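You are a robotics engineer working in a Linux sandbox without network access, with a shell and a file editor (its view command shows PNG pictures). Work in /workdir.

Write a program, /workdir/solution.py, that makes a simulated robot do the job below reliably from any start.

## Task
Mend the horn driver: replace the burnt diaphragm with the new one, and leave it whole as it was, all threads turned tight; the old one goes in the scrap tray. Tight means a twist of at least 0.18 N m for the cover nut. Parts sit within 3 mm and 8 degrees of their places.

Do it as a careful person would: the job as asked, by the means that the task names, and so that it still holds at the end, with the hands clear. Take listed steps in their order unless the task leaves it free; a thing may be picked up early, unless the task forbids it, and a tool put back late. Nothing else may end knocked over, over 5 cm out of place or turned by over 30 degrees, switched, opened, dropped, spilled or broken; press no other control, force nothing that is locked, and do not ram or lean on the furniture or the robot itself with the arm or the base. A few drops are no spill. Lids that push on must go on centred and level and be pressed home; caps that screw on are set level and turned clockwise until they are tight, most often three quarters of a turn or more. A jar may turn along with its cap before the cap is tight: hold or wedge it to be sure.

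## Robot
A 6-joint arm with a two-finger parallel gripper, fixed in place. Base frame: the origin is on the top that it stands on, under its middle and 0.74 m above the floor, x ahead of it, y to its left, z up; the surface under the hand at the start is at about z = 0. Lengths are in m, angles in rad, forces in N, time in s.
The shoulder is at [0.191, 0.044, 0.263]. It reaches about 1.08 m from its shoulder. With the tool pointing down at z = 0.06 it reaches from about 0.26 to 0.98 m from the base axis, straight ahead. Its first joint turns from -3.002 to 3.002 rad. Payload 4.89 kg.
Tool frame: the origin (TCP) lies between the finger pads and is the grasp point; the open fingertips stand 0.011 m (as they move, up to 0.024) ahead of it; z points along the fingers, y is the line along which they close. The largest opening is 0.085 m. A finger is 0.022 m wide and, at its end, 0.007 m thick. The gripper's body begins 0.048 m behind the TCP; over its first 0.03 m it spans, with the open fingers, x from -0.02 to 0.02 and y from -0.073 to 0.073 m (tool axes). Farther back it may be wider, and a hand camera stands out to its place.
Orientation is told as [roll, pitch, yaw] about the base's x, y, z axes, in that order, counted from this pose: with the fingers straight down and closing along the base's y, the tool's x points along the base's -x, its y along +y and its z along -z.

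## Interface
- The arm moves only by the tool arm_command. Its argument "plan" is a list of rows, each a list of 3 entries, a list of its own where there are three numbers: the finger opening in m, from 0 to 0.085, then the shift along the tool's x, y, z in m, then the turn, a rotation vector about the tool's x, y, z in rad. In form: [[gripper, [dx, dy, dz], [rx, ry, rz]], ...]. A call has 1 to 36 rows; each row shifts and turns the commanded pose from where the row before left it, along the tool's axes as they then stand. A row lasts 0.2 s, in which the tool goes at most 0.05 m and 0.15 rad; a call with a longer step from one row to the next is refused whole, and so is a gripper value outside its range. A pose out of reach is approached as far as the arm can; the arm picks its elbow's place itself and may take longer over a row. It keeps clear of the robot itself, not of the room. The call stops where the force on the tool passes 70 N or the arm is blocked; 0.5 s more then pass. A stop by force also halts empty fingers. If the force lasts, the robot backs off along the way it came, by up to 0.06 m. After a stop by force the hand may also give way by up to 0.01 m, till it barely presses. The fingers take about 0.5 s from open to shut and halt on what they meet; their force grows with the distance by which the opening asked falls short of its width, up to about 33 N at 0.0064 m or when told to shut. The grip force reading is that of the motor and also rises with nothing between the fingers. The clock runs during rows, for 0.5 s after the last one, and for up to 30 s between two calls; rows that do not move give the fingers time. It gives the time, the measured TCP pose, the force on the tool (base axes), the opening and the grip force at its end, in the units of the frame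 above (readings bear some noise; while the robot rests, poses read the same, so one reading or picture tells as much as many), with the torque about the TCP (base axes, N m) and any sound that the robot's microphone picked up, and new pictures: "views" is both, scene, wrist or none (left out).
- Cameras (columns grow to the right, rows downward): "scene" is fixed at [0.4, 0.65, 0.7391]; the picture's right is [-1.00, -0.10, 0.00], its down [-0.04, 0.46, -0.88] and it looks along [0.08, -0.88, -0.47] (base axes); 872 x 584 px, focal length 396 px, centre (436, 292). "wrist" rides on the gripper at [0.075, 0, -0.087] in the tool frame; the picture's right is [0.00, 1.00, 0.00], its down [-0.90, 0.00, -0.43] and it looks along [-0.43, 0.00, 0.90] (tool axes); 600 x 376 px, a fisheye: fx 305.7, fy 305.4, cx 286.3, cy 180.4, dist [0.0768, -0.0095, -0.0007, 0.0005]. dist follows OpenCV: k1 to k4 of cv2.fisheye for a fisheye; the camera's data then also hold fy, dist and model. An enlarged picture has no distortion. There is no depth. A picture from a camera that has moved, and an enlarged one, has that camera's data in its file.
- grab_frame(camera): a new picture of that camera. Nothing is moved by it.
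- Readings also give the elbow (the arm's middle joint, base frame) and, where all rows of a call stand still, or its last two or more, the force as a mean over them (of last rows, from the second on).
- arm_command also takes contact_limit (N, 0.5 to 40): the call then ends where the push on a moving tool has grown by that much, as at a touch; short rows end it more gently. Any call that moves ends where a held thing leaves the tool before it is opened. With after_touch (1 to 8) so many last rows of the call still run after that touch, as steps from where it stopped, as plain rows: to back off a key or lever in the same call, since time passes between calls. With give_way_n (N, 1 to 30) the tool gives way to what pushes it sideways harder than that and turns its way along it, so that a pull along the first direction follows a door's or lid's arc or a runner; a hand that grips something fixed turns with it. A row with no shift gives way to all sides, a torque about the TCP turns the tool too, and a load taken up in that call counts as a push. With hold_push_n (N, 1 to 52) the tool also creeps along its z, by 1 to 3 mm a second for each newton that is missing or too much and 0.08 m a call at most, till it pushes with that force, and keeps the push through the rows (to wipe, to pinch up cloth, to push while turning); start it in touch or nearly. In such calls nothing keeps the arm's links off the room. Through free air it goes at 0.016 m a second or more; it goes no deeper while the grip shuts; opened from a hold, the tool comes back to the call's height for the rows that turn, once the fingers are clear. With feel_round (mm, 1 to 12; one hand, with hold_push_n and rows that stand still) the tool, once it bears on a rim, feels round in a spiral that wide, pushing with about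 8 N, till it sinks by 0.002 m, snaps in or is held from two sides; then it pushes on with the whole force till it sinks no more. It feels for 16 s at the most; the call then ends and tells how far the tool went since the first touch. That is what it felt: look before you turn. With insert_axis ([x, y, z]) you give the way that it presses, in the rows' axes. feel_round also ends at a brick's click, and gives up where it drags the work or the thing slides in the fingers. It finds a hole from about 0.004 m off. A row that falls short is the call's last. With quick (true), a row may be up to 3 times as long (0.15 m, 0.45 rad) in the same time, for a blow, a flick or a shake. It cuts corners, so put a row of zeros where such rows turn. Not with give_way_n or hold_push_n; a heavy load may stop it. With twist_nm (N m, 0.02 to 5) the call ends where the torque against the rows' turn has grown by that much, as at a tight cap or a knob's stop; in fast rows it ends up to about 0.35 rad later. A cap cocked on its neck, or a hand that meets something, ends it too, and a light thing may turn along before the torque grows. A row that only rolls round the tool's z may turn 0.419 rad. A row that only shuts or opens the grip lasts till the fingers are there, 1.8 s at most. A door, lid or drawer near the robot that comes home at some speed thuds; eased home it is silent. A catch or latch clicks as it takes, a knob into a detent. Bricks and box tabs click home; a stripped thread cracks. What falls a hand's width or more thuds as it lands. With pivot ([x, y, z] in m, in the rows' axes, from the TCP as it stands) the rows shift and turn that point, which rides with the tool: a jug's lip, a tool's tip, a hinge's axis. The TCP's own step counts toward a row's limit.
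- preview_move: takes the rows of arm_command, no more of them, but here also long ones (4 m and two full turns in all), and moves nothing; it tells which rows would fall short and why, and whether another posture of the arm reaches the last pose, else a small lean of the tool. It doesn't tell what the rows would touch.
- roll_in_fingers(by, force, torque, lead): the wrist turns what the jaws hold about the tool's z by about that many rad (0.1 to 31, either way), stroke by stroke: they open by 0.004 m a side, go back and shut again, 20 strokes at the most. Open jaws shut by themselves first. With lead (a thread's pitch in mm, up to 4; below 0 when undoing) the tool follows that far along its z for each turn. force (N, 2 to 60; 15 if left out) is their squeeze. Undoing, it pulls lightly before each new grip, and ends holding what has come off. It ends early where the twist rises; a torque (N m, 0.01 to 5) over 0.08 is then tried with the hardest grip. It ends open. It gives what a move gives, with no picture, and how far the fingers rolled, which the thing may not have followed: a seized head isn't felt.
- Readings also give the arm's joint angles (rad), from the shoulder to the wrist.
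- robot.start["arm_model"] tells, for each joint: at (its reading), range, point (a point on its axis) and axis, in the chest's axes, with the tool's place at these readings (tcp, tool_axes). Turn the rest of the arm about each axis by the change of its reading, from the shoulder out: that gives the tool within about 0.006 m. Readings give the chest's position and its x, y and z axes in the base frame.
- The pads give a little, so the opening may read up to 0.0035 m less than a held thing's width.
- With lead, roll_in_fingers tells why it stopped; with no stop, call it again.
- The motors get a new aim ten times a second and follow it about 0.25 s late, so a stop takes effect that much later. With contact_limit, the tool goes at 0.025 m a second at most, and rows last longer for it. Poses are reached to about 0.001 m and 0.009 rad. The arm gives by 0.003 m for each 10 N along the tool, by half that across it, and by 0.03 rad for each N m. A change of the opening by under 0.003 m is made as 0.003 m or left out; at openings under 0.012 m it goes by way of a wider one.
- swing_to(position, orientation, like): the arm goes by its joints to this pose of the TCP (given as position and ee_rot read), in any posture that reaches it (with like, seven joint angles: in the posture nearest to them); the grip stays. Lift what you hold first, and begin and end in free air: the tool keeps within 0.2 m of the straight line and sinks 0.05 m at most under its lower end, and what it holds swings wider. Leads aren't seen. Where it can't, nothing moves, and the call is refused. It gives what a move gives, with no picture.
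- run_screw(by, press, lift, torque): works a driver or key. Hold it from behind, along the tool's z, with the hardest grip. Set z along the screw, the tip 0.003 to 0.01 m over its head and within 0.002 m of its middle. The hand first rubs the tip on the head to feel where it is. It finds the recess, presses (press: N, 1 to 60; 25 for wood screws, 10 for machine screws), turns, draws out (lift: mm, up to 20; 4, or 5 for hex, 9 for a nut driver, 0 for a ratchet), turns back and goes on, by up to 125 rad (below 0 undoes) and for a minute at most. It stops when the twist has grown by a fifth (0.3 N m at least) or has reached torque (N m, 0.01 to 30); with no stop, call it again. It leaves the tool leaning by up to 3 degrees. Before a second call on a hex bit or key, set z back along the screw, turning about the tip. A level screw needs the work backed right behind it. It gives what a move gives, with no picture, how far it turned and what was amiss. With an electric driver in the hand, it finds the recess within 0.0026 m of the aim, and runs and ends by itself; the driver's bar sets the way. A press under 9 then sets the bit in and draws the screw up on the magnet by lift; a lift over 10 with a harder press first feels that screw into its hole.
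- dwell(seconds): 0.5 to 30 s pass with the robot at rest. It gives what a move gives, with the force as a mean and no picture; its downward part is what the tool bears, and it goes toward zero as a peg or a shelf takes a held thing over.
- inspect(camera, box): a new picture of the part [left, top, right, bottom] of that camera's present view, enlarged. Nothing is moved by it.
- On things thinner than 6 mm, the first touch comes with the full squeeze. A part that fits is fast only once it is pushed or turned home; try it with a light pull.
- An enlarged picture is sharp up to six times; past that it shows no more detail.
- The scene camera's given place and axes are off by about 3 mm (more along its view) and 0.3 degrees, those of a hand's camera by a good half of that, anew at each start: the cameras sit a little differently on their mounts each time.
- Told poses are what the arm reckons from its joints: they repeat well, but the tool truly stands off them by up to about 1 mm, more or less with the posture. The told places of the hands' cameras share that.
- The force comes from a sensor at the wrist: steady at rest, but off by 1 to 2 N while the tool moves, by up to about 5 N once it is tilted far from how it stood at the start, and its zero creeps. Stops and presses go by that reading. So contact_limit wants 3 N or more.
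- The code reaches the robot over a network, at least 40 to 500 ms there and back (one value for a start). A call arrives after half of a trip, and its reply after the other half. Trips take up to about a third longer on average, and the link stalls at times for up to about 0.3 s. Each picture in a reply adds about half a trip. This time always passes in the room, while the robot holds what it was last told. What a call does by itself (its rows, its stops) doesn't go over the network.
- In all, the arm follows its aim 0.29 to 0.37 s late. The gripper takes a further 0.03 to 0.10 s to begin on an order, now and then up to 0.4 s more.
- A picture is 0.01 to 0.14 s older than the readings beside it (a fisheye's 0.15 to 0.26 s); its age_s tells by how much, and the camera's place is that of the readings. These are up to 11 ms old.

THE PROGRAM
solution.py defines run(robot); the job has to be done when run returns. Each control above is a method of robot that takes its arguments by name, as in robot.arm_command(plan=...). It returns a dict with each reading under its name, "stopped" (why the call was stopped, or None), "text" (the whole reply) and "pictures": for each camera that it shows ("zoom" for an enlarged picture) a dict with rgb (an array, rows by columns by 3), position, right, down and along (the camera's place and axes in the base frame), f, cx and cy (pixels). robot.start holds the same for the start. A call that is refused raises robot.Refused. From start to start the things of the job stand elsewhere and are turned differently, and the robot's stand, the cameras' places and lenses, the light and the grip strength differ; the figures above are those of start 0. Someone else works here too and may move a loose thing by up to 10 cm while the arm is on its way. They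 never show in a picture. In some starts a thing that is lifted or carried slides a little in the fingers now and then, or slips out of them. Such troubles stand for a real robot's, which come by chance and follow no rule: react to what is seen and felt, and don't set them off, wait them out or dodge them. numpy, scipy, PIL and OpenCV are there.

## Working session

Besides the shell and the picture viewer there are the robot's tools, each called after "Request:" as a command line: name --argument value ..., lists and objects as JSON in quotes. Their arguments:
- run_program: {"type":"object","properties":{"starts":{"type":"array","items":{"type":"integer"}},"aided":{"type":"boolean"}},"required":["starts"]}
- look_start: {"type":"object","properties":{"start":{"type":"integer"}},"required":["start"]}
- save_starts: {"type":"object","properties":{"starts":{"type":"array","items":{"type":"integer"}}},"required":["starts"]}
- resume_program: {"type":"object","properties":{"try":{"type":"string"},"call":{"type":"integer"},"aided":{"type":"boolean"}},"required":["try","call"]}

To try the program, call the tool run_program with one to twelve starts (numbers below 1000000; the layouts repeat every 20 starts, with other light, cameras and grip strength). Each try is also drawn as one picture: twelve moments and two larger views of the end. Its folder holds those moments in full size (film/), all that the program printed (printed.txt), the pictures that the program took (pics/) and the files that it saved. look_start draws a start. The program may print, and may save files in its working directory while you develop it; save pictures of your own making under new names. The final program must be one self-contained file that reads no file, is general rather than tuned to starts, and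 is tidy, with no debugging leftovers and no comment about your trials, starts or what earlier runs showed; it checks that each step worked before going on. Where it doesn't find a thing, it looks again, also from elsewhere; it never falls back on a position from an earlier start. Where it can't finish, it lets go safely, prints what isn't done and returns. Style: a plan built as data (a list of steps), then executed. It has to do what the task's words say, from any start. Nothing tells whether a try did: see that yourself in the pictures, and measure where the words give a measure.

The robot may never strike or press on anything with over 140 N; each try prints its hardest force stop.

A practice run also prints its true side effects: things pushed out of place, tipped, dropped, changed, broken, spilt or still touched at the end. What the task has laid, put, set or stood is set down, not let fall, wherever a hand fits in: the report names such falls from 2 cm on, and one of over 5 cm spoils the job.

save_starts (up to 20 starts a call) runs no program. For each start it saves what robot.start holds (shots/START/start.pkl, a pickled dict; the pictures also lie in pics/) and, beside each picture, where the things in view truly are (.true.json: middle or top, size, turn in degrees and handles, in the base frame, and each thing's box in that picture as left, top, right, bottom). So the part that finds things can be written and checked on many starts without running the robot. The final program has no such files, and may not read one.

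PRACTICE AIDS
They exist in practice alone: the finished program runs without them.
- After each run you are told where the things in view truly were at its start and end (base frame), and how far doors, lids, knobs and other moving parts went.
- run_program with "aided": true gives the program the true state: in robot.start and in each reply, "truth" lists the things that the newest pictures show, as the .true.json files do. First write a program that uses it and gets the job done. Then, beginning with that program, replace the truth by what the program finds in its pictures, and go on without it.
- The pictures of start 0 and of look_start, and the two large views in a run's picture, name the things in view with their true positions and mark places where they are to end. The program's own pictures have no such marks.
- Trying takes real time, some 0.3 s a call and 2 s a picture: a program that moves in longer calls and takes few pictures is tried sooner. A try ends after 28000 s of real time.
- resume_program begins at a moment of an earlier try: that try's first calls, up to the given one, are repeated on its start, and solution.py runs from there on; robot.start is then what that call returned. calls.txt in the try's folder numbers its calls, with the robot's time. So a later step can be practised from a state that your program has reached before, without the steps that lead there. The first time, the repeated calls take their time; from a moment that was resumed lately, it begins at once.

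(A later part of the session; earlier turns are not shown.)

```bash
cd /workdir; n=$(grep -n "INJECT" runs/018_start47/log.txt | head -1| cut -d: -f1); sed -n "$((n-3)),+95p" runs/018_start47/log.txt | cut -c1-200
```

```text
FREE_SPOT cover
   -> (0.0300 -0.6200 0.0000 yaw 179.3 tilt 0.0)
LOWER   0.012
INJECT drop cover row 3 of 17
   121 arm_ 17  t 319.9 [0.1141, -0.5903, 0.0972] [0.003, 0.0, -0.014] F [0.09, -0.21, 0.05] Tz 0.01 gap 0.0 q6 -1.693 
   122 dwel 0 {'seconds': 0.5} t 320.9 [0.1141, -0.5903, 0.0972] [0.003, 0.0, -0.014] F [0.21, -0.16, 0.05] Tz 0.01 gap 0.0 q6 -1.693 
PRINT lift off the cover: the part left the fingers
LET_GO 
   123 arm_ 3  t 322.3 [0.1148, -0.5908, 0.1373] [0.001, 0.0, -0.014] F [0.2, 0.4, -0.2] Tz 0.02 gap 0.0 q6 -1.693 
LOCATE cover
RUMMAGE cover 
   125 arm_ 5  t 324.7 [0.1146, -0.5908, 0.2003] [-0.002, 0.0, -0.014] F [0.31, 0.08, 0.23] Tz 0.01 gap 0.0851 q6 -1.693 
   126 inspect
   128 arm_ 36  t 332.8 [0.1141, -0.5908, 0.2001] [0.0, -0.002, 1.812] F [0.1, 0.2, -0.1] Tz 0.02 gap 0.0851 q6 2.765 
   129 arm_ 5  t 334.6 [0.1141, -0.5908, 0.2] [0.0, -0.002, 1.558] F [0.07, -0.17, 0.34] Tz 0.02 gap 0.0851 q6 3.018 
   130 inspect
       search driver cover (0.1841 -0.5549 0.0584 yaw -60.1 tilt 6.1) e0.79 b1.00 a0.41 TRUE [0.193, -0.555] foot 0.053 yaw -179.0 tilt 6
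       search driver cover (0.1549 -0.5817 0.0214 yaw -65.4 tilt 109.1) e0.49 b0.81 a0.66 TRUE [0.193, -0.555] foot 0.053 yaw -179.0 tilt 6
   -> True (0.1841 -0.5549 0.0584 yaw -60.1 tilt 6.1)
PICK cover
GRASP cover
   -> (0.1816 -0.5569 0.0878 yaw -141.4 tilt 6.1)
   132 arm_ 36  t 349.0 [0.1674, -0.565, 0.2001] [0.0, 0.0, -0.354] F [-0.4, -0.1, 0.4] Tz 0.03 gap 0.0673 q6 -1.265 
   133 arm_ 13  t 352.4 [0.1795, -0.5584, 0.1151] [0.003, -0.103, 0.669] F [0.44, -0.74, -0.1] Tz 0.04 gap 0.0673 q6 -2.3 
   134 arm_ 7 {'contact_limit': 6} t 354.5 [0.1819, -0.5571, 0.0882] [0.004, -0.101, 0.668] F [0.0, -0.2, 0.2] Tz 0.06 gap 0.0673 q6 -2.297 
   135 arm_ 3  t 356.0 [0.1818, -0.5571, 0.0882] [0.0, -0.106, 0.67] F [-0.09, -0.04, 2.29] Tz 0.05 gap 0.0564 q6 -2.3 
   136 arm_ 4  t 357.6 [0.1819, -0.5566, 0.112] [0.0, -0.105, 0.67] F [0.4, -0.6, -0.8] Tz 0.03 gap 0.0564 q6 -2.3 
FREE_SPOT cover
   -> (0.0300 -0.6200 0.0000 yaw -60.1 tilt 0.0)
LOWER   0.012
INJECT drop cover row 3 of 16
   138 arm_ 16  t 361.8 [0.1009, -0.5969, 0.0924] [-0.005, -0.002, 0.67] F [0.52, -0.22, 0.3] Tz 0.02 gap 0.0 q6 -2.4 
   139 dwel 0 {'seconds': 0.5} t 362.9 [0.1009, -0.5969, 0.0924] [-0.005, -0.002, 0.67] F [0.67, -0.14, 0.41] Tz 0.02 gap 0.0 q6 -2.4 
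PRINT lift off the cover: the part left the fingers
LET_GO 
   140 arm_ 4  t 364.4 [0.1009, -0.5965, 0.1327] [-0.005, -0.002, 0.67] F [-0.1, -0.1, 0.0] Tz 0.02 gap 0.0 q6 -2.4 
LOCATE cover
RUMMAGE cover 
   142 arm_ 5  t 366.6 [0.1018, -0.5972, 0.2001] [0.002, -0.002, 0.67] F [0.09, 0.4, 0.16] Tz 0.01 gap 0.0851 q6 -2.396 
   143 inspect
   145 arm_ 36  t 374.8 [0.1014, -0.5975, 0.1997] [-0.001, -0.003, 2.492] F [0.1, -0.1, 0.3] Tz 0.02 gap 0.0851 q6 2.065 
   146 arm_ 4  t 376.3 [0.1014, -0.5974, 0.2001] [-0.002, -0.003, 2.245] F [0.34, -0.01, 0.1] Tz 0.02 gap 0.0851 q6 2.313 
   147 inspect
       search driver cover (0.0744 -0.6798 0.0139 yaw 6.8 tilt 10.3) e0.45 b0.98 a1.00 TRUE [0.066, -0.68] foot 0.0 yaw -173.0 tilt 180
       search driver cover (0.0746 -0.6785 0.0243 yaw 6.7 tilt 179.4) e0.92 b1.00 a1.00 TRUE [0.066, -0.68] foot 0.0 yaw -173.0 tilt 180
   -> True (0.0746 -0.6785 0.0243 yaw 6.7 tilt 179.4)
PICK cover
GRASP cover
   -> (0.0669 -0.6794 0.0248 yaw -173.0 tilt 28.7)
   149 arm_ 36  t 390.6 [0.0425, -0.682, 0.2001] [0.002, 0.002, 0.124] F [0.4, -0.3, 0.3] Tz 0.03 gap 0.0673 q6 -1.918 
   150 arm_ 7  t 392.7 [0.0428, -0.682, 0.0686] [-0.012, -0.497, 0.122] F [0.76, 0.77, 0.42] Tz 0.0 gap 0.0673 q6 -2.124 
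   151 arm_ 13 {'contact_limit': 6} t 396.1 [0.0665, -0.6796, 0.0251] [-0.012, -0.496, 0.122] F [0.0, 1.2, 0.4] Tz -0.03 gap 0.0673 q6 -2.091 
   152 arm_ 3  t 397.6 [0.0664, -0.6797, 0.0253] [-0.012, -0.497, 0.122] F [0.04, 1.11, 0.66] Tz -0.02 gap 0.0568 q6 -2.091 
   153 arm_ 4  t 399.1 [0.0664, -0.6796, 0.0494] [-0.012, -0.496, 0.122] F [0.1, 0.7, -0.6] Tz -0.01 gap 0.0568 q6 -2.091 
FREE_SPOT cover
   154 preview would fall short: row 10 (row 10: joint 3 at its end (1 is at the shoulder); short by 0.019 m and 0.0 rad; no clear post
   155 preview would fall short: row 10 (row 10: joint 3 at its end (1 is at the shoulder); short by 0.055 m and 0.0 rad; no clear post
   156 preview would fall short: row 11 (row 11: joint 3 at its end (1 is at the shoulder); short by 0.023 m and 0.0 rad; no clear post
   157 preview would fall short: row 11 (row 11: joint 3 at its end (1 is at the shoulder); short by 0.068 m and 0.0 rad; no clear post
   -> (0.0200 -0.5900 0.0308 yaw 7.0 tilt 90.0)
LOWER   0.025
   159 arm_ 29  t 406.4 [0.0201, -0.591, 0.0646] [0.007, 1.075, -1.44] F [0.57, -3.1, 0.33] Tz 0.04 gap 0.0568 q6 -0.154 
   160 arm_ 15 {'contact_limit': 4} t 409.6 [0.0201, -0.5911, 0.0429] [0.003, 1.075, -1.445] F [0.2, -3.2, 1.2] Tz 0.03 gap 0.0568 q6 -0.152 stopped in row 14: the force on the tool changed by as much
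   rest height 0.0038
RELEASE
   161 arm_ 6  t 411.8 [0.0232, -0.6172, 0.0667] [0.003, 1.075, -1.443] F [0.2, -3.3, -0.6] Tz 0.02 gap 0.0669 q6 -0.147 
LOCATE cover
GRASP cover
   162 preview would fall short: row 2, 3, 4, 5 (row 2: the arm would meet the robot's body; short by 0.006 m and 0.0 rad; another post
   163 preview would fall short: row 3, 4, 5 (row 3: the arm would meet the robot's body; short by 0.012 m and 0.0 rad; another posture
   -> (0.0186 -0.5767 0.0507 yaw -83.0 tilt 0.0)
   165 arm_ 36  t 420.0 [0.0186, -0.5764, 0.1225] [0.002, -0.001, 1.697] F [0.7, -0.5, 0.2] Tz 0.01 gap 0.0669 q6 2.71 
   166 arm_ 3  t 421.3 [0.0186, -0.5766, 0.1109] [0.002, -0.001, 1.698] F [0.2, -0.44, 0.43] Tz 0.03 gap 0.0669 q6 2.71 
MEASURE cover
   167 inspect
       track driver cover (0.0201 -0.5938 0.0371 yaw -82.3 tilt 101.6) e0.25 b0.00 a0.53 TRUE [0.017, -0.574] foot -0.003 yaw -261.0 tilt 100
   -> False (0.0202 -0.5901 0.0347 yaw 28.2 tilt 89.9)
RUMMAGE cover 
   169 arm_ 9  t 425.0 [0.02, -0.5897, 0.1999] [0.002, -0.002, 1.689] F [0.34, 0.06, 0.44] Tz 0.01 gap 0.0847 q6 2.728 
   170 inspect
   172 arm_ 16  t 429.3 [0.0201, -0.5896, 0.1997] [0.0, 0.002, -3.023] F [0.33, -0.13, 0.02] Tz 0.03 gap 0.0847 q6 1.155 
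   173 inspect
       search driver cover (0.0159 -0.5890 0.0269 yaw 40.7 tilt 49.4) e0.17 b0.72 a0.90 TRUE [0.017, -0.574] foot -0.003 yaw -261.0 tilt 100
       search driver cover (0.0201 -0.5775 0.0350 yaw 30.6 tilt 136.3) e0.33 b0.57 a1.00 TRUE [0.017, -0.574] foot -0.003 yaw -261.0 tilt 100
   -> False (0.0202 -0.5901 0.0347 yaw 28.2 tilt 89.9)
RUMMAGE cover 
   175 arm_ 13  t 439.0 [0.1903, -0.5504, 0.1999] [0.002, 0.002, -3.023] F [0.47, -0.3, 0.36] Tz 0.02 gap 0.0847 q6 1.445 
   176 inspect
   178 arm_ 17  t 443.6 [0.1902, -0.5504, 0.1996] [-0.001, -0.002, -1.452] F [0.43, -0.34, 0.14] Tz 0.03 gap 0.0847 q6 -0.126 
   179 inspect
       search driver cover (0.2091 -0.5298 0.0357 yaw 129.6 tilt 65.3) e0.22 b0.99 a0.73 TRUE [0.017, -0.574] foot -0.003 yaw -261.0 tilt 100
       search driver cover (0.2159 -0.5847 0.0335 yaw 94.3 tilt 126.6) e0.27 b0.87 a0.40 TRUE [0.017, -0.574] foot -0.003 yaw -261.0 tilt 100
   -> False (0.0202 -0.5901 0.0347 yaw 28.2 tilt 89.9)
HUNT cover  
   181 arm_ 17  t 454.1 [0.0199, -0.59, 0.3599] [-0.002, 0.002, -2.644] F [0.26, -0.17, 0.22] Tz 0.02 gap 0.0847 q6 0.777 
   182 grab_frame
```

```bash
cd /workdir; for d in runs/018*; do echo $d inj $(grep -c INJECT $d/log.txt) left $(grep -c "PRINT.*left the fingers" $d/log.txt); done; sed -n '553,712p' runs/018_start42/log.txt | cut -c1-210 | grep -v " inspect$" | head -130
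```

```text
runs/018_start42 inj 3 left 8
runs/018_start45 inj 4 left 4
runs/018_start47 inj 2 left 2
runs/018_start50 inj 1 left 1
runs/018_start51 inj 3 left 3
runs/018_start54 inj 2 left 2
runs/018_start55 inj 2 left 3
runs/018_start58 inj 2 left 2
INJECT drop nut 1 row 25 of 35
   297 arm_ 35  t 703.1 [0.43, -0.4067, 0.1184] [0.002, 0.0, -2.1] F [0.32, 0.09, 0.78] Tz -0.01 gap 0.0 q6 1.021 
   298 dwel 0 {'seconds': 0.5} t 704.5 [0.43, -0.4067, 0.1184] [0.002, 0.0, -2.1] F [0.24, 0.08, 0.9] Tz -0.01 gap 0.0 q6 1.021 
PRINT screw nut 1 on tight: the part left the fingers
LET_GO 
   299 arm_ 3  t 706.1 [0.4299, -0.4061, 0.159] [0.002, 0.0, -2.1] F [0.9, 0.0, 0.3] Tz 0.0 gap 0.0 q6 1.021 
LOCATE nut 1
RUMMAGE nut 1 
   301 arm_ 4  t 708.5 [0.4299, -0.4068, 0.2004] [0.002, 0.0, -2.1] F [0.17, -0.37, 0.48] Tz -0.01 gap 0.0853 q6 1.021 
   304 arm_ 17  t 713.8 [0.4299, -0.4069, 0.2] [-0.003, -0.002, -0.531] F [0.43, -0.32, 0.74] Tz 0.0 gap 0.0853 q6 -0.546 
       search cover nut (0.4154 -0.3989 0.0402 yaw 149.7 tilt 3.3) e0.93 b1.00 a1.00 TRUE [0.415, -0.397] foot 0.04 yaw 84.0 tilt 0
       search cover nut (0.4151 -0.4070 0.0430 yaw -75.7 tilt 29.2) e0.36 b1.00 a0.60 TRUE [0.415, -0.397] foot 0.04 yaw 84.0 tilt 0
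       search cover nut (0.4148 -0.3973 0.0722 yaw 147.9 tilt 166.1) e0.36 b0.83 a1.00 TRUE [0.415, -0.397] foot 0.04 yaw 84.0 tilt 0
   -> True (0.4154 -0.3989 0.0402 yaw 149.7 tilt 3.3)
VISIT driver
   307 arm_ 22  t 728.1 [0.467, -0.3818, 0.1348] [-0.002, 0.0, -2.356] F [0.56, -1.0, 0.04] Tz 0.01 gap 0.05 q6 1.36 
       track driver magnet (0.4667 -0.3820 0.0000 yaw 44.9 tilt 0.0) e0.81 b0.95 a0.79 TRUE [0.466, -0.381] foot 0.0 yaw 45.0 tilt 0
MEASURE nut 1
       track cover nut (0.4130 -0.3986 0.0383 yaw 149.6 tilt 1.7) e0.64 b0.94 a1.00 TRUE [0.415, -0.397] foot 0.04 yaw 84.0 tilt 0
   -> True (0.4130 -0.3986 0.0383 yaw 149.6 tilt 1.7)
LOCATE nut 1
VISIT driver
   311 arm_ 4  t 732.4 [0.467, -0.3819, 0.1348] [-0.002, 0.0, -2.356] F [0.26, -0.73, 0.49] Tz 0.01 gap 0.05 q6 1.36 
       track driver magnet (0.4667 -0.3820 0.0000 yaw 44.8 tilt 0.0) e0.82 b0.95 a0.77 TRUE [0.466, -0.381] foot 0.0 yaw 45.0 tilt 0
MEASURE nut 1
       track cover nut (0.4127 -0.3987 0.0378 yaw 149.6 tilt 1.6) e0.64 b0.94 a1.00 TRUE [0.415, -0.397] foot 0.04 yaw 84.0 tilt 0
   -> True (0.4127 -0.3987 0.0378 yaw 149.6 tilt 1.6)
PICK nut 1
GRASP nut 1
   -> (0.4138 -0.3982 0.0833 yaw 179.6 tilt 1.6)
   315 arm_ 26  t 741.1 [0.4144, -0.398, 0.1009] [-0.014, 0.023, -0.009] F [0.44, -0.75, 0.47] Tz 0.0 gap 0.036 q6 -1.077 
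   316 arm_ 5 {'contact_limit': 6} t 743.0 [0.4135, -0.3985, 0.0837] [-0.014, 0.024, -0.009] F [0.6, -0.4, 0.3] Tz 0.01 gap 0.036 q6 -1.079 
   317 arm_ 3  t 744.8 [0.4134, -0.3984, 0.0839] [-0.014, 0.024, -0.009] F [0.7, 0.01, 1.03] Tz 0.01 gap 0.0255 q6 -1.079 
   318 arm_ 5  t 746.8 [0.4134, -0.3984, 0.1074] [-0.014, 0.024, -0.009] F [0.6, -0.3, -0.8] Tz -0.01 gap 0.0255 q6 -1.079 
FREE_SPOT nut 1
   -> (0.3400 -0.3400 0.0000 yaw 149.6 tilt 0.0)
LOWER   0.012
   320 arm_ 12  t 750.8 [0.3395, -0.3403, 0.058] [-0.002, 0.002, -0.009] F [0.3, -0.48, -0.49] Tz 0.02 gap 0.0255 q6 -1.183 
LINE_UP 
       track cover nut (0.3412 -0.3405 0.0147 yaw 149.6 tilt 1.7) e0.85 b1.00 a1.00 TRUE [0.341, -0.34] foot 0.014 yaw 83.0 tilt 2
   in hand (-0.0018 0.0001 -0.0433 yaw -29.9 tilt 1.8)
   322 arm_ 9 {'contact_limit': 4} t 754.5 [0.3395, -0.3401, 0.044] [-0.002, 0.002, -0.009] F [0.7, -0.5, 0.9] Tz 0.01 gap 0.0255 q6 -1.183 stopped in row 9: the force on the tool changed by as much as was aske
   rest height 0.0007
RELEASE
   323 arm_ 6  t 756.8 [0.3392, -0.34, 0.0844] [-0.002, 0.0, -0.009] F [0.4, -0.2, 0.3] Tz 0.0 gap 0.036 q6 -1.183 
LOCATE nut 1
GRASP nut 1
   -> (0.3399 -0.3406 0.0462 yaw 149.6 tilt 1.7)
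   325 arm_ 12  t 760.8 [0.338, -0.3411, 0.106] [0.017, -0.021, -0.527] F [0.27, -0.24, 0.67] Tz 0.0 gap 0.05 q6 -0.684 
MEASURE nut 1
       track cover nut (0.3411 -0.3403 0.0009 yaw 149.6 tilt 0.1) e0.94 b1.00 a1.00 TRUE [0.341, -0.339] foot 0.0 yaw 83.0 tilt 0
   -> True (0.3415 -0.3404 0.0000 yaw 149.6 tilt 0.0)
VISIT driver
   328 arm_ 21  t 767.3 [0.4668, -0.3818, 0.1351] [-0.005, -0.002, -2.354] F [0.19, 0.22, 0.06] Tz 0.0 gap 0.05 q6 1.36 
       track driver magnet (0.4668 -0.3820 0.0000 yaw 44.9 tilt 0.0) e0.89 b1.00 a0.88 TRUE [0.466, -0.381] foot 0.0 yaw 45.0 tilt 0
LOCATE nut 1
GRASP nut 1
   -> (0.3415 -0.3404 0.0455 yaw 149.6 tilt 0.0)
   331 arm_ 19  t 773.5 [0.3414, -0.3405, 0.105] [0.003, 0.0, -0.53] F [0.37, -0.55, 0.4] Tz -0.01 gap 0.05 q6 -0.66 
MEASURE nut 1
       track cover nut (0.3413 -0.3401 0.0009 yaw 149.6 tilt 0.2) e0.95 b1.00 a1.00 TRUE [0.341, -0.339] foot 0.0 yaw 83.0 tilt 0
   -> True (0.3417 -0.3402 0.0000 yaw 149.6 tilt 0.0)
PICK nut 1
GRASP nut 1
   -> (0.3417 -0.3402 0.0455 yaw 149.6 tilt 0.0)
   334 arm_ 4  t 776.7 [0.3413, -0.3398, 0.0631] [0.005, 0.0, -0.53] F [0.69, -1.03, 0.51] Tz 0.01 gap 0.0357 q6 -0.66 
   335 arm_ 2  t 778.1 [0.3417, -0.3407, 0.063] [0.003, 0.0, -0.53] F [0.4, -0.4, 0.8] Tz -0.01 gap 0.036 q6 -0.658 
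   336 arm_ 2  t 779.5 [0.3418, -0.3406, 0.063] [-0.004, 0.003, -0.53] F [-0.1, -0.2, 1.0] Tz 0.0 gap 0.036 q6 -0.653 
   337 arm_ 5 {'contact_limit': 6} t 781.5 [0.3418, -0.3397, 0.0454] [-0.004, 0.003, -0.53] F [0.2, -0.3, 0.4] Tz 0.0 gap 0.0357 q6 -0.653 
   338 arm_ 3  t 783.2 [0.3417, -0.3396, 0.0454] [-0.007, -0.003, -0.53] F [0.47, -0.5, 0.37] Tz 0.0 gap 0.0 q6 -0.653 
PRINT screw nut 1 on tight: the nut 1 is not between the fingers
LET_GO 
   339 arm_ 5  t 785.4 [0.3415, -0.3396, 0.0853] [-0.007, -0.003, -0.53] F [0.2, -0.5, 0.2] Tz 0.0 gap 0.0082 q6 -0.653 
LOCATE nut 1
GRASP nut 1
   -> (0.3417 -0.3402 0.0455 yaw 149.6 tilt 0.0)
   341 arm_ 4  t 787.7 [0.3418, -0.3397, 0.1057] [0.005, 0.0, -0.539] F [0.2, -0.32, 0.12] Tz 0.0 gap 0.05 q6 -0.649 
MEASURE nut 1
       track cover nut (0.3463 -0.3380 -0.0038 yaw 149.5 tilt 7.2) e0.01 b0.00 a1.00 TRUE [0.251, -0.373] foot 0.0 yaw 83.0 tilt 0
   -> False (0.3417 -0.3402 0.0000 yaw 149.6 tilt 0.0)
RUMMAGE nut 1 
   344 arm_ 6  t 791.5 [0.3419, -0.3402, 0.1999] [0.004, 0.0, -0.539] F [-0.08, 0.07, 0.27] Tz 0.0 gap 0.0847 q6 -0.649 
   347 arm_ 17  t 796.8 [0.3419, -0.3401, 0.1994] [0.002, 0.004, 1.035] F [0.67, -0.28, 0.11] Tz 0.01 gap 0.0847 q6 -2.218 
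       search cover nut (0.2507 -0.3742 0.0004 yaw -120.7 tilt 1.9) e0.88 b1.00 a1.00 TRUE [0.251, -0.373] foot 0.0 yaw 83.0 tilt 0
       search cover nut (0.2475 -0.3667 0.0109 yaw 112.5 tilt 20.5) e0.37 b0.97 a0.63 TRUE [0.251, -0.373] foot 0.0 yaw 83.0 tilt 0
       search cover nut (0.2514 -0.3734 0.0305 yaw -120.9 tilt 165.0) e0.34 b0.83 a1.00 TRUE [0.251, -0.373] foot 0.0 yaw 83.0 tilt 0
   -> True (0.2512 -0.3734 0.0000 yaw -120.7 tilt 0.0)
GRASP nut 1
   -> (0.2512 -0.3734 0.0455 yaw 59.3 tilt 0.0)
   350 arm_ 34  t 814.3 [0.251, -0.3733, 0.1051] [0.007, 0.0, -2.11] F [0.47, -1.03, -0.05] Tz 0.01 gap 0.05 q6 0.684 
MEASURE nut 1
       track cover nut (0.2511 -0.3732 0.0008 yaw -120.7 tilt 0.1) e0.75 b1.00 a1.00 TRUE [0.251, -0.373] foot 0.0 yaw 83.0 tilt 0
   -> True (0.2509 -0.3736 0.0000 yaw -120.7 tilt 0.0)
LOCATE nut 1
GRASP nut 1
   -> (0.2509 -0.3736 0.0455 yaw 59.3 tilt 0.0)
   353 arm_ 4  t 817.3 [0.251, -0.3733, 0.1051] [0.007, 0.0, -2.11] F [0.28, -0.52, 0.28] Tz 0.01 gap 0.05 q6 0.684 
MEASURE nut 1
       track cover nut (0.2510 -0.3733 0.0009 yaw -120.7 tilt 0.1) e0.78 b1.00 a1.00 TRUE [0.251, -0.373] foot 0.0 yaw 83.0 tilt 0
   -> True (0.2509 -0.3737 0.0000 yaw -120.7 tilt 0.0)
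VISIT driver
   356 arm_ 18  t 823.1 [0.4669, -0.3817, 0.1347] [-0.004, -0.002, -2.356] F [0.37, -0.29, 0.73] Tz -0.01 gap 0.05 q6 1.361 
       track driver magnet (0.4665 -0.3820 0.0000 yaw 44.8 tilt 0.0) e0.86 b1.00 a0.85 TRUE [0.466, -0.381] foot 0.0 yaw 45.0 tilt 0
LOCATE nut 1
GRASP nut 1
   -> (0.2509 -0.3737 0.0455 yaw 59.3 tilt 0.0)
   359 arm_ 16  t 828.7 [0.2517, -0.3735, 0.1051] [0.0, 0.0, -2.107] F [0.14, -0.62, 0.08] Tz 0.01 gap 0.05 q6 0.684 
MEASURE nut 1
       track cover nut (0.2509 -0.3731 0.0004 yaw -120.7 tilt 0.2) e0.74 b1.00 a1.00 TRUE [0.251, -0.373] foot 0.0 yaw 83.0 tilt 0
   -> True (0.2508 -0.3733 0.0000 yaw -120.7 tilt 0.0)
PICK nut 1
GRASP nut 1
   -> (0.2508 -0.3733 0.0455 yaw 59.3 tilt 0.0)
   362 arm_ 4  t 832.0 [0.2509, -0.373, 0.0632] [0.0, 0.0, -2.107] F [0.33, -0.95, 0.34] Tz 0.02 gap 0.036 q6 0.682 
   363 arm_ 5 {'contact_limit': 6} t 834.0 [0.251, -0.3731, 0.0455] [0.0, 0.0, -2.107] F [0.5, -1.0, 0.6] Tz -0.01 gap 0.036 q6 0.682 
   364 arm_ 3  t 835.8 [0.251, -0.3731, 0.0456] [0.0, 0.0, -2.107] F [0.75, -0.65, 1.18] Tz 0.0 gap 0.0255 q6 0.682 
   365 arm_ 5  t 837.8 [0.251, -0.3731, 0.0696] [0.0, 0.0, -2.107] F [0.8, -0.6, -0.9] Tz -0.02 gap 0.0255 q6 0.684 
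LOWER driver  0.0087
   366 arm_ 29  t 844.5 [0.4364, -0.4121, 0.1044] [0.002, -0.002, 0.784] F [0.63, -0.36, -0.42] Tz 0.0 gap 0.0255 q6 -1.857 
       track driver magnet (0.4666 -0.3818 0.0000 yaw 33.8 tilt 0.0) e0.54 b0.50 a0.67 TRUE [0.466, -0.381] foot 0.0 yaw 45.0 tilt 0
LINE_UP 
       track cover nut (0.4367 -0.4114 0.0581 yaw 44.9 tilt 1.6) e0.83 b1.00 a1.00 TRUE [0.436, -0.412] foot 0.059 yaw -111.0 tilt 0
   369 arm_ 3  t 848.1 [0.4323, -0.4055, 0.1056] [0.002, 0.024, 0.592] F [0.4, -0.3, -0.2] Tz 0.0 gap 0.0255 q6 -1.655 
       track cover nut (0.4314 -0.4055 0.0586 yaw 33.9 tilt 0.2) e0.80 b1.00 a1.00 TRUE [0.431, -0.405] foot 0.059 yaw -122.0 tilt 1
   in hand (-0.0004 -0.0005 -0.0470 yaw -180.0 tilt 1.5)
   371 arm_ 6 {'contact_limit': 4} t 851.0 [0.4321, -0.4053, 0.1006] [0.0, 0.024, 0.592] F [0.0, -0.5, 0.9] Tz 0.0 gap 0.0255 q6 -1.655 stopped in row 5: the force on the tool changed by as much as was asked; t
   rest height 0.0033
FEEL_HOME 
   372 arm_ 10 {'hold_push_n': 6, 'feel_round': 3} t 857.0 [0.432, -0.4022, 0.0906] [0.007, 0.023, 0.592] F [0.17, 0.13, 4.27] Tz 0.0 gap 0.0255 q6 -1.653 the tool went since the first touch: [-0.0002, 0.0031, 
   373 dwel 0 {'seconds': 0.5} t 858.4 [0.4319, -0.4022, 0.0906] [0.005, 0.023, 0.592] F [0.29, -0.27, 0.7] Tz 0.0 gap 0.0255 q6 -1.653 
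```

```bash
cd /workdir; sed -n '922,1045p' runs/018_start42/log.txt | cut -c1-230 | grep -v " inspect$" | head -110
```

```text
===== screw nut 3 on tight 1250.2
LOCATE nut 3
GRASP nut 3
   -> (0.5994 -0.3904 0.0455 yaw -93.7 tilt 0.0)
   514 arm_ 35  t 1260.5 [0.5995, -0.39, 0.1053] [0.001, -0.002, 1.51] F [0.15, -0.14, -0.02] Tz 0.01 gap 0.0503 q6 -2.339 
MEASURE nut 3
       track cover nut (0.5998 -0.3935 0.0044 yaw -93.7 tilt 2.6) e-0.00 b0.00 a1.00 TRUE [0.455, -0.34] foot 0.045 yaw -9.0 tilt 0
   -> False (0.5994 -0.3904 0.0000 yaw -93.7 tilt 0.0)
RUMMAGE nut 3 
   517 arm_ 6  t 1264.1 [0.5992, -0.3899, 0.1996] [0.001, -0.004, 1.51] F [-0.04, -0.36, 0.37] Tz 0.0 gap 0.0853 q6 -2.339 
   520 arm_ 36  t 1273.2 [0.5991, -0.3904, 0.1993] [0.0, 0.0, -2.821] F [0.1, -0.1, 0.4] Tz 0.0 gap 0.0853 q6 1.991 
   521 arm_ 6  t 1275.3 [0.599, -0.3905, 0.1993] [0.0, 0.0, 3.082] F [0.32, -0.6, 0.29] Tz 0.0 gap 0.0853 q6 2.372 
       search cover nut (0.5175 -0.3531 0.0305 yaw -23.3 tilt 61.2) e0.54 b0.00 a1.00 TRUE [0.455, -0.34] foot 0.045 yaw -9.0 tilt 0
       search cover nut (0.4916 -0.4244 0.0524 yaw -127.8 tilt 53.2) e0.39 b0.00 a1.00 TRUE [0.436, -0.41] foot 0.045 yaw -180.0 tilt 0
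       search cover nut (0.5263 -0.4141 0.0658 yaw 21.5 tilt 112.7) e0.49 b0.00 a1.00 TRUE [0.436, -0.41] foot 0.045 yaw -180.0 tilt 0
   -> False (0.5994 -0.3904 0.0000 yaw -93.7 tilt 0.0)
RUMMAGE nut 3 
   524 arm_ 12  t 1287.2 [0.4664, -0.3805, 0.1998] [0.0, 0.0, 3.082] F [0.57, -0.19, -0.15] Tz 0.01 gap 0.0853 q6 2.206 
   527 arm_ 16  t 1292.3 [0.4656, -0.3806, 0.2004] [0.002, -0.002, -1.635] F [0.55, -0.87, -0.04] Tz 0.01 gap 0.0853 q6 0.639 
       search cover nut (0.4386 -0.3370 0.0516 yaw 84.2 tilt 33.5) e0.73 b1.00 a0.94 TRUE [0.455, -0.34] foot 0.045 yaw -9.0 tilt 0
       search cover nut (0.3847 -0.2690 0.0226 yaw 101.0 tilt 45.0) e0.51 b0.97 a0.62 TRUE [0.387, -0.272] foot 0.0 yaw -162.0 tilt 180
       search cover nut (0.3876 -0.2728 0.0320 yaw 86.5 tilt 165.1) e0.78 b0.76 a1.00 TRUE [0.387, -0.272] foot 0.0 yaw -162.0 tilt 180
   -> True (0.4386 -0.3370 0.0516 yaw 84.2 tilt 33.5)
PICK nut 3
GRASP nut 3
   -> (0.4545 -0.3404 0.0922 yaw 167.9 tilt 0.0)
   530 arm_ 18  t 1307.0 [0.4549, -0.34, 0.1156] [-0.002, -0.002, -0.216] F [0.95, -0.74, -0.27] Tz 0.0 gap 0.036 q6 -0.756 
   531 arm_ 2  t 1308.4 [0.4541, -0.3405, 0.1165] [-0.002, -0.002, -0.216] F [0.7, -0.6, -0.3] Tz 0.01 gap 0.036 q6 -0.756 
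   532 arm_ 6 {'contact_limit': 6} t 1310.6 [0.4542, -0.3403, 0.0925] [-0.002, -0.002, -0.208] F [0.9, -0.5, 0.3] Tz 0.01 gap 0.036 q6 -0.764 
   533 arm_ 3  t 1312.4 [0.4542, -0.3402, 0.0926] [-0.002, -0.002, -0.208] F [0.68, -0.07, 1.03] Tz -0.03 gap 0.0258 q6 -0.764 
   534 arm_ 4  t 1314.2 [0.4551, -0.3409, 0.117] [0.0, 0.002, -0.208] F [0.1, -0.3, 0.1] Tz -0.01 gap 0.0 q6 -0.763 stopped in row 4: the held thing left the tool; the commanded pose is now the measured one
   535 dwel 0 {'seconds': 0.5} t 1315.5 [0.4551, -0.3409, 0.1169] [0.002, 0.003, -0.208] F [0.24, -0.29, -0.05] Tz 0.0 gap 0.0 q6 -0.763 
PRINT screw nut 3 on tight: the part left the fingers
LET_GO 
   536 arm_ 3  t 1317.1 [0.455, -0.3405, 0.1571] [0.0, 0.002, -0.208] F [0.5, -0.5, 0.3] Tz 0.01 gap 0.0 q6 -0.763 
LOCATE nut 3
RUMMAGE nut 3 
   538 arm_ 4  t 1319.8 [0.4548, -0.3402, 0.1997] [-0.001, -0.001, -0.208] F [0.07, -0.28, 0.45] Tz 0.0 gap 0.0853 q6 -0.763 
   TRUTH MOVED new diaphragm [ 0.466 -0.381  0.049] [ 0.464 -0.377  0.049]
   TRUTH MOVED driver magnet [ 0.466 -0.381  0.028] [ 0.464 -0.377  0.028]
   541 arm_ 17  t 1324.9 [0.4553, -0.3407, 0.2] [-0.002, 0.0, 1.361] F [0.1, -0.76, -0.16] Tz 0.0 gap 0.0853 q6 -2.334 
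       search cover nut (0.4577 -0.3229 0.0492 yaw -100.3 tilt 28.0) e0.84 b1.00 a0.98 TRUE [0.453, -0.336] foot 0.045 yaw -8.0 tilt 0
       search cover nut (0.3847 -0.2672 0.0271 yaw -73.9 tilt 160.9) e0.55 b1.00 a0.80 TRUE [0.387, -0.272] foot 0.0 yaw -162.0 tilt 180
       search cover nut (0.3875 -0.2725 0.0316 yaw -102.0 tilt 178.8) e0.88 b1.00 a1.00 TRUE [0.387, -0.272] foot 0.0 yaw -162.0 tilt 180
   -> True (0.3875 -0.2725 0.0316 yaw -102.0 tilt 178.8)
LOCATE nut 3
GRASP nut 3
   -> (0.3893 -0.2629 0.0270 yaw 78.6 tilt 40.1)
   544 arm_ 36  t 1343.6 [0.3978, -0.225, 0.0727] [-0.016, -0.7, -1.773] F [2.64, -0.18, 0.99] Tz -0.16 gap 0.0503 q6 1.134 
MEASURE nut 3
       track cover nut (0.3878 -0.2707 0.0300 yaw -101.9 tilt 174.4) e0.33 b0.00 a0.58 TRUE [0.387, -0.272] foot 0.0 yaw -162.0 tilt 180
   -> False (0.3875 -0.2725 0.0316 yaw -102.0 tilt 178.8)
RUMMAGE nut 3 
   547 arm_ 17  t 1349.6 [0.3876, -0.2726, 0.2001] [0.001, 0.0, -1.77] F [0.19, -0.03, 0.27] Tz 0.01 gap 0.0853 q6 0.756 
   550 arm_ 16  t 1354.6 [0.3877, -0.2726, 0.1997] [-0.003, 0.006, -0.199] F [0.6, -0.47, -0.33] Tz 0.0 gap 0.0853 q6 -0.812 
       search cover nut (0.4449 -0.3292 0.0481 yaw 170.2 tilt 18.3) e0.60 b1.00 a0.91 TRUE [0.453, -0.336] foot 0.045 yaw -8.0 tilt 0
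       search cover nut (0.3834 -0.2793 -0.0038 yaw -166.5 tilt 21.6) e0.60 b1.00 a0.54 TRUE [0.387, -0.272] foot 0.0 yaw -162.0 tilt 180
       search cover nut (0.3872 -0.2723 0.0320 yaw 168.7 tilt 176.7) e0.84 b1.00 a1.00 TRUE [0.387, -0.272] foot 0.0 yaw -162.0 tilt 180
   -> True (0.3872 -0.2723 0.0320 yaw 168.7 tilt 176.7)
PICK nut 3
GRASP nut 3
   552 preview would fall short: row 4, 5 (row 4: the arm would meet the robot's body; short by 0.048 m and 0.262 rad; no clear posture
   -> (0.3950 -0.2649 0.0277 yaw 46.0 tilt 40.2)
   554 arm_ 29  t 1372.8 [0.4085, -0.2475, 0.0542] [0.077, -0.696, -2.337] F [2.32, 0.68, 0.61] Tz -0.05 gap 0.036 q6 1.766 
   555 arm_ 9 {'contact_limit': 6} t 1375.7 [0.3952, -0.2653, 0.0278] [0.077, -0.695, -2.337] F [2.0, 1.1, 0.6] Tz -0.06 gap 0.036 q6 1.7 
   556 arm_ 3  t 1377.4 [0.3953, -0.2654, 0.0277] [0.075, -0.702, -2.342] F [1.97, 1.12, 0.55] Tz -0.06 gap 0.0258 q6 1.712 
   557 arm_ 5  t 1379.4 [0.3953, -0.2654, 0.0516] [0.075, -0.702, -2.342] F [1.8, 1.1, -0.5] Tz -0.03 gap 0.0258 q6 1.71 
FREE_SPOT nut 3
   -> (0.4200 -0.2500 0.0120 yaw 105.8 tilt 90.0)
LOWER   0.025
   559 arm_ 22  t 1385.6 [0.4243, -0.2498, 0.0478] [-0.005, 0.852, -2.875] F [1.29, -1.66, -0.87] Tz 0.23 gap 0.0258 q6 1.428 
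   560 arm_ 15 {'contact_limit': 4} t 1389.4 [0.425, -0.2498, 0.0241] [-0.004, 0.852, -2.875] F [0.9, -1.5, 0.7] Tz 0.23 gap 0.0258 q6 1.428 stopped in row 15: the force on the tool changed by as much as was asked; the commanded p
   rest height 0.0016
RELEASE
   561 arm_ 5  t 1391.6 [0.4029, -0.2556, 0.0537] [-0.004, 0.852, -2.875] F [1.0, -2.0, -1.0] Tz 0.28 gap 0.036 q6 1.325 
LOCATE nut 3
GRASP nut 3
   -> (0.4587 -0.2391 0.0281 yaw 15.5 tilt 40.1)
   563 arm_ 21  t 1397.4 [0.4958, -0.2287, 0.0742] [0.002, -0.703, -2.871] F [0.8, 1.43, 1.04] Tz 0.09 gap 0.05 q6 2.477 
MEASURE nut 3
       track cover nut (0.4196 -0.2495 0.0095 yaw 105.0 tilt 80.0) e0.47 b1.00 a1.00 TRUE [0.433, -0.244] foot -0.007 yaw -155.0 tilt 78
   -> False (0.4203 -0.2498 0.0136 yaw 105.5 tilt 90.0)
RUMMAGE nut 3 
   566 arm_ 19  t 1404.0 [0.42, -0.25, 0.1999] [-0.002, 0.0, -2.867] F [-0.17, -0.23, 0.21] Tz 0.01 gap 0.0853 q6 1.95 
   569 arm_ 16  t 1409.0 [0.42, -0.2499, 0.1995] [0.0, -0.002, -1.295] F [0.51, -0.61, 0.37] Tz -0.01 gap 0.0853 q6 0.379 
       search cover nut (0.4501 -0.3284 0.0478 yaw 105.6 tilt 14.5) e0.68 b1.00 a1.00 TRUE [0.453, -0.336] foot 0.045 yaw -8.0 tilt 0
       search cover nut (0.4190 -0.2505 0.0093 yaw 157.6 tilt 78.7) e0.63 b1.00 a1.00 TRUE [0.433, -0.244] foot -0.007 yaw -155.0 tilt 78
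       search cover nut (0.4525 -0.3441 0.0820 yaw 113.4 tilt 129.4) e0.48 b0.75 a0.93 TRUE [0.453, -0.336] foot 0.045 yaw -8.0 tilt 0
   -> True (0.4501 -0.3284 0.0478 yaw 105.6 tilt 14.5)
PICK nut 3
GRASP nut 3
   -> (0.4543 -0.3391 0.0918 yaw 111.2 tilt 14.5)
   572 arm_ 14  t 1421.6 [0.4562, -0.3429, 0.1089] [0.0, 0.25, -1.199] F [0.08, -0.37, 0.16] Tz 0.0 gap 0.036 q6 0.195 
   573 arm_ 2  t 1423.0 [0.4553, -0.3436, 0.1089] [0.0, 0.258, -1.199] F [-0.4, -0.1, 0.4] Tz 0.0 gap 0.036 q6 0.194 
   574 arm_ 2  t 1424.3 [0.4564, -0.3429, 0.1089] [0.0, 0.258, -1.199] F [-0.6, 0.3, 0.4] Tz 0.0 gap 0.036 q6 0.195 
   575 arm_ 2  t 1425.7 [0.4564, -0.3428, 0.1089] [0.0, 0.25, -1.199] F [-0.4, -0.2, 0.2] Tz -0.02 gap 0.036 q6 0.195 
   576 arm_ 5 {'contact_limit': 6} t 1427.8 [0.4543, -0.3393, 0.0915] [0.0, 0.25, -1.197] F [-0.3, -0.7, 0.0] Tz -0.02 gap 0.036 q6 0.197 
   577 arm_ 3  t 1429.5 [0.4543, -0.3391, 0.0918] [0.002, 0.25, -1.197] F [0.36, -0.43, 1.06] Tz 0.06 gap 0.0258 q6 0.197 
   578 arm_ 5  t 1431.5 [0.4531, -0.3384, 0.1083] [-0.002, 0.248, -1.199] F [-0.1, -4.7, -19.5] Tz -0.07 gap 0.0258 q6 0.197 
FREE_SPOT nut 3
   -> (0.4100 -0.2600 0.0000 yaw 105.7 tilt 0.0)
LOWER   0.012
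   580 arm_ 13  t 1433.8 [0.4455, -0.3221, 0.132] [0.003, 0.0, -1.201] F [0.6, -1.0, 0.4] Tz 0.01 gap 0.0 q6 0.234 stopped in row 5: the held thing left the tool; the commanded pose is now the measured one
   581 dwel 0 {'seconds': 0.5} t 1435.2 [0.4454, -0.3222, 0.1319] [0.002, 0.002, -1.201] F [0.21, -0.91, 0.37] Tz 0.01 gap 0.0 q6 0.234 
PRINT screw nut 3 on tight: the part left the fingers
LET_GO 
   582 arm_ 3  t 1436.7 [0.4454, -0.322, 0.1722] [0.002, 0.0, -1.201] F [0.3, -0.9, 0.2] Tz 0.0 gap 0.0 q6 0.234 
LOCATE nut 3
RUMMAGE nut 3 
   584 arm_ 4  t 1439.4 [0.4458, -0.322, 0.2003] [0.002, 0.002, -1.201] F [-0.02, -0.52, 0.35] Tz 0.01 gap 0.0853 q6 0.234 
```

```bash
cd /workdir; grep -n "not between" -B16 -A14 runs/018_start45/log.txt | cut -c1-190 | grep -v " inspect$\|^[0-9]*-GRASP\|^[0-9]*-LOCATE\|^[0-9]*-MEASURE"; grep -n "PRINT\|INJECT" runs/018_start55/log.txt runs/018_start51/log.txt | cut -c1-140
```

```text
127-   86 arm_ 36  t 233.4 [0.5705, -0.1277, 0.1997] [0.0, -0.004, -2.012] F [-0.1, 0.6, -0.7] Tz 0.0 gap 0.0853 q6 1.513 
128-   87 arm_ 6  t 235.2 [0.5705, -0.1277, 0.1995] [0.005, -0.004, -2.391] F [0.34, 0.26, -0.78] Tz 0.0 gap 0.0853 q6 1.89 
130-       search cover nut (0.6289 -0.0467 0.0033 yaw 44.2 tilt 33.9) e0.50 b0.94 a0.99 TRUE [0.643, -0.038] foot 0.0 yaw -195.0 tilt 180
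131-       search cover nut (0.6207 -0.2137 0.0561 yaw -28.7 tilt 144.8) e0.22 b0.77 a0.88 TRUE [0.636, -0.219] foot 0.045 yaw 90.0 tilt 0
132-       search cover nut (0.6426 -0.0387 0.0468 yaw 22.8 tilt 121.2) e0.36 b0.54 a0.90 TRUE [0.643, -0.038] foot 0.0 yaw -195.0 tilt 180
133-   -> True (0.6289 -0.0467 0.0033 yaw 44.2 tilt 33.9)
134-PICK nut 2
136-   -> (0.6489 -0.0332 0.0418 yaw 34.0 tilt 28.6)
137-   90 arm_ 17  t 247.2 [0.6557, -0.0283, 0.0586] [0.005, -0.497, -2.55] F [0.79, 0.28, -2.51] Tz 0.01 gap 0.0355 q6 2.471 
138-   91 arm_ 2  t 248.2 [0.657, -0.028, 0.0577] [-0.003, -0.501, -2.546] F [1.2, 0.6, -2.3] Tz -0.02 gap 0.0355 q6 2.47 
139-   92 arm_ 2  t 249.3 [0.657, -0.028, 0.0577] [-0.003, -0.501, -2.546] F [1.0, 0.6, -2.2] Tz -0.01 gap 0.0355 q6 2.47 
140-   93 arm_ 2  t 250.4 [0.6557, -0.0286, 0.0586] [0.005, -0.496, -2.55] F [1.0, 1.0, -2.7] Tz 0.01 gap 0.0355 q6 2.47 
141-   94 arm_ 5 {'contact_limit': 6} t 252.1 [0.6491, -0.033, 0.0419] [0.005, -0.496, -2.55] F [0.9, 0.8, -2.2] Tz 0.01 gap 0.0355 q6 2.463 
142-   95 arm_ 3  t 253.7 [0.6491, -0.0329, 0.0421] [0.005, -0.496, -2.55] F [0.94, 1.21, -1.91] Tz 0.02 gap 0.0175 q6 2.463 
143:PRINT unscrew nut 2: the nut 2 is not between the fingers
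144-LET_GO 
145-   96 arm_ 5  t 255.6 [0.6608, -0.0254, 0.0779] [-0.003, -0.501, -2.547] F [0.7, 0.4, -2.7] Tz -0.04 gap 0.0255 q6 2.475 
148-   -> (0.6489 -0.0332 0.0418 yaw 34.0 tilt 28.6)
149-   98 arm_ 4  t 257.4 [0.6722, -0.0166, 0.0951] [-0.003, -0.501, -2.547] F [0.68, 0.57, -2.17] Tz -0.01 gap 0.0495 q6 2.489 
152-       track cover nut (0.6377 -0.0433 -0.0017 yaw 46.0 tilt 46.7) e0.27 b1.00 a0.58 TRUE [0.642, -0.037] foot 0.0 yaw -195.0 tilt 180
153-   -> False (0.6289 -0.0467 0.0033 yaw 44.2 tilt 33.9)
154-RUMMAGE nut 2 
155-   101 arm_ 15  t 261.9 [0.6287, -0.0467, 0.2001] [0.002, -0.002, -2.548] F [0.2, 0.09, -0.49] Tz -0.02 gap 0.0853 q6 2.231 
157-   104 arm_ 16  t 266.0 [0.6287, -0.0466, 0.1996] [0.002, -0.002, -0.974] F [0.1, -0.27, -1.12] Tz -0.01 gap 0.0853 q6 0.656 
--
712-   -> True (0.6008 -0.2824 0.0449 yaw 90.3 tilt 0.0)
713-===== screw nut 2 on tight 907.1
716-   -> (0.6305 -0.1104 0.0455 yaw -176.2 tilt 0.0)
717-   412 arm_ 18  t 912.6 [0.6302, -0.1103, 0.1056] [-0.002, 0.0, 0.066] F [0.28, 0.01, -1.57] Tz -0.02 gap 0.0505 q6 -0.49 
720-       track cover nut (0.6303 -0.1105 0.0006 yaw -176.2 tilt 0.1) e0.97 b1.00 a1.00 TRUE [0.63, -0.11] foot 0.0 yaw -40.0 tilt 0
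721-   -> True (0.6306 -0.1104 0.0000 yaw -176.2 tilt 0.0)
722-PICK nut 2
724-   -> (0.6306 -0.1104 0.0455 yaw -176.2 tilt 0.0)
725-   415 arm_ 4  t 914.9 [0.6307, -0.1105, 0.0633] [0.0, 0.0, 0.066] F [0.97, -0.05, -1.8] Tz -0.02 gap 0.0365 q6 -0.49 
726-   416 arm_ 5 {'contact_limit': 6} t 916.6 [0.6307, -0.1104, 0.0463] [0.0, 0.0, 0.066] F [0.4, 0.1, -1.3] Tz -0.01 gap 0.0365 q6 -0.489 
727-   417 arm_ 3  t 918.1 [0.6308, -0.1106, 0.0454] [0.0, 0.0, 0.066] F [0.33, 0.06, -1.09] Tz 0.0 gap 0.0 q6 -0.49 
728:PRINT screw nut 2 on tight: the nut 2 is not between the fingers
729-LET_GO 
730-   418 arm_ 5  t 919.9 [0.6305, -0.1107, 0.0852] [0.0, 0.0, 0.066] F [0.4, 0.5, -2.0] Tz -0.01 gap 0.008 q6 -0.49 
733-   -> (0.6306 -0.1104 0.0455 yaw -176.2 tilt 0.0)
734-   420 arm_ 4  t 921.9 [0.6304, -0.1104, 0.1056] [0.0, 0.0, 0.066] F [0.44, 0.44, -1.57] Tz -0.03 gap 0.0505 q6 -0.49 
737-       track cover nut (0.6306 -0.1104 0.0000 yaw -176.2 tilt 0.0) e0.01 b0.00 a1.00 TRUE [0.702, -0.158] foot 0.0 yaw -42.0 tilt 0
738-   -> False (0.6306 -0.1104 0.0000 yaw -176.2 tilt 0.0)
739-RUMMAGE nut 2 
740-   423 arm_ 6  t 924.6 [0.6306, -0.1102, 0.2006] [0.0, 0.0, 0.066] F [0.35, 0.22, -1.23] Tz -0.02 gap 0.0853 q6 -0.49 
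742-   426 arm_ 17  t 928.9 [0.6307, -0.1102, 0.2002] [0.002, 0.0, 1.641] F [0.46, -0.1, -1.77] Tz 0.0 gap 0.0853 q6 -2.065 
runs/018_start55/log.txt:164:PRINT unscrew nut 3: the part left the fingers
runs/018_start55/log.txt:355:INJECT drop new diaphragm row 4 of 36
runs/018_start55/log.txt:358:PRINT fit the new diaphragm: the part left the fingers
runs/018_start55/log.txt:490:INJECT drop cover row 3 of 15
runs/018_start55/log.txt:493:PRINT put the cover back: the part left the fingers
runs/018_start55/log.txt:812:PRINT The driver is mended and the burnt diaphragm is in the scrap tray.
runs/018_start51/log.txt:288:INJECT drop clamp ring row 6 of 19
runs/018_start51/log.txt:291:PRINT lift off the clamp ring: the part left the fingers
runs/018_start51/log.txt:411:INJECT drop clamp ring row 6 of 18
runs/018_start51/log.txt:414:PRINT put the clamp ring back: the part left the fingers
runs/018_start51/log.txt:591:INJECT drop nut 1 row 4 of 13
runs/018_start51/log.txt:594:PRINT screw nut 1 on tight: the part left the fingers
runs/018_start51/log.txt:851:PRINT The driver is mended and the burnt diaphragm is in the scrap tray.
```

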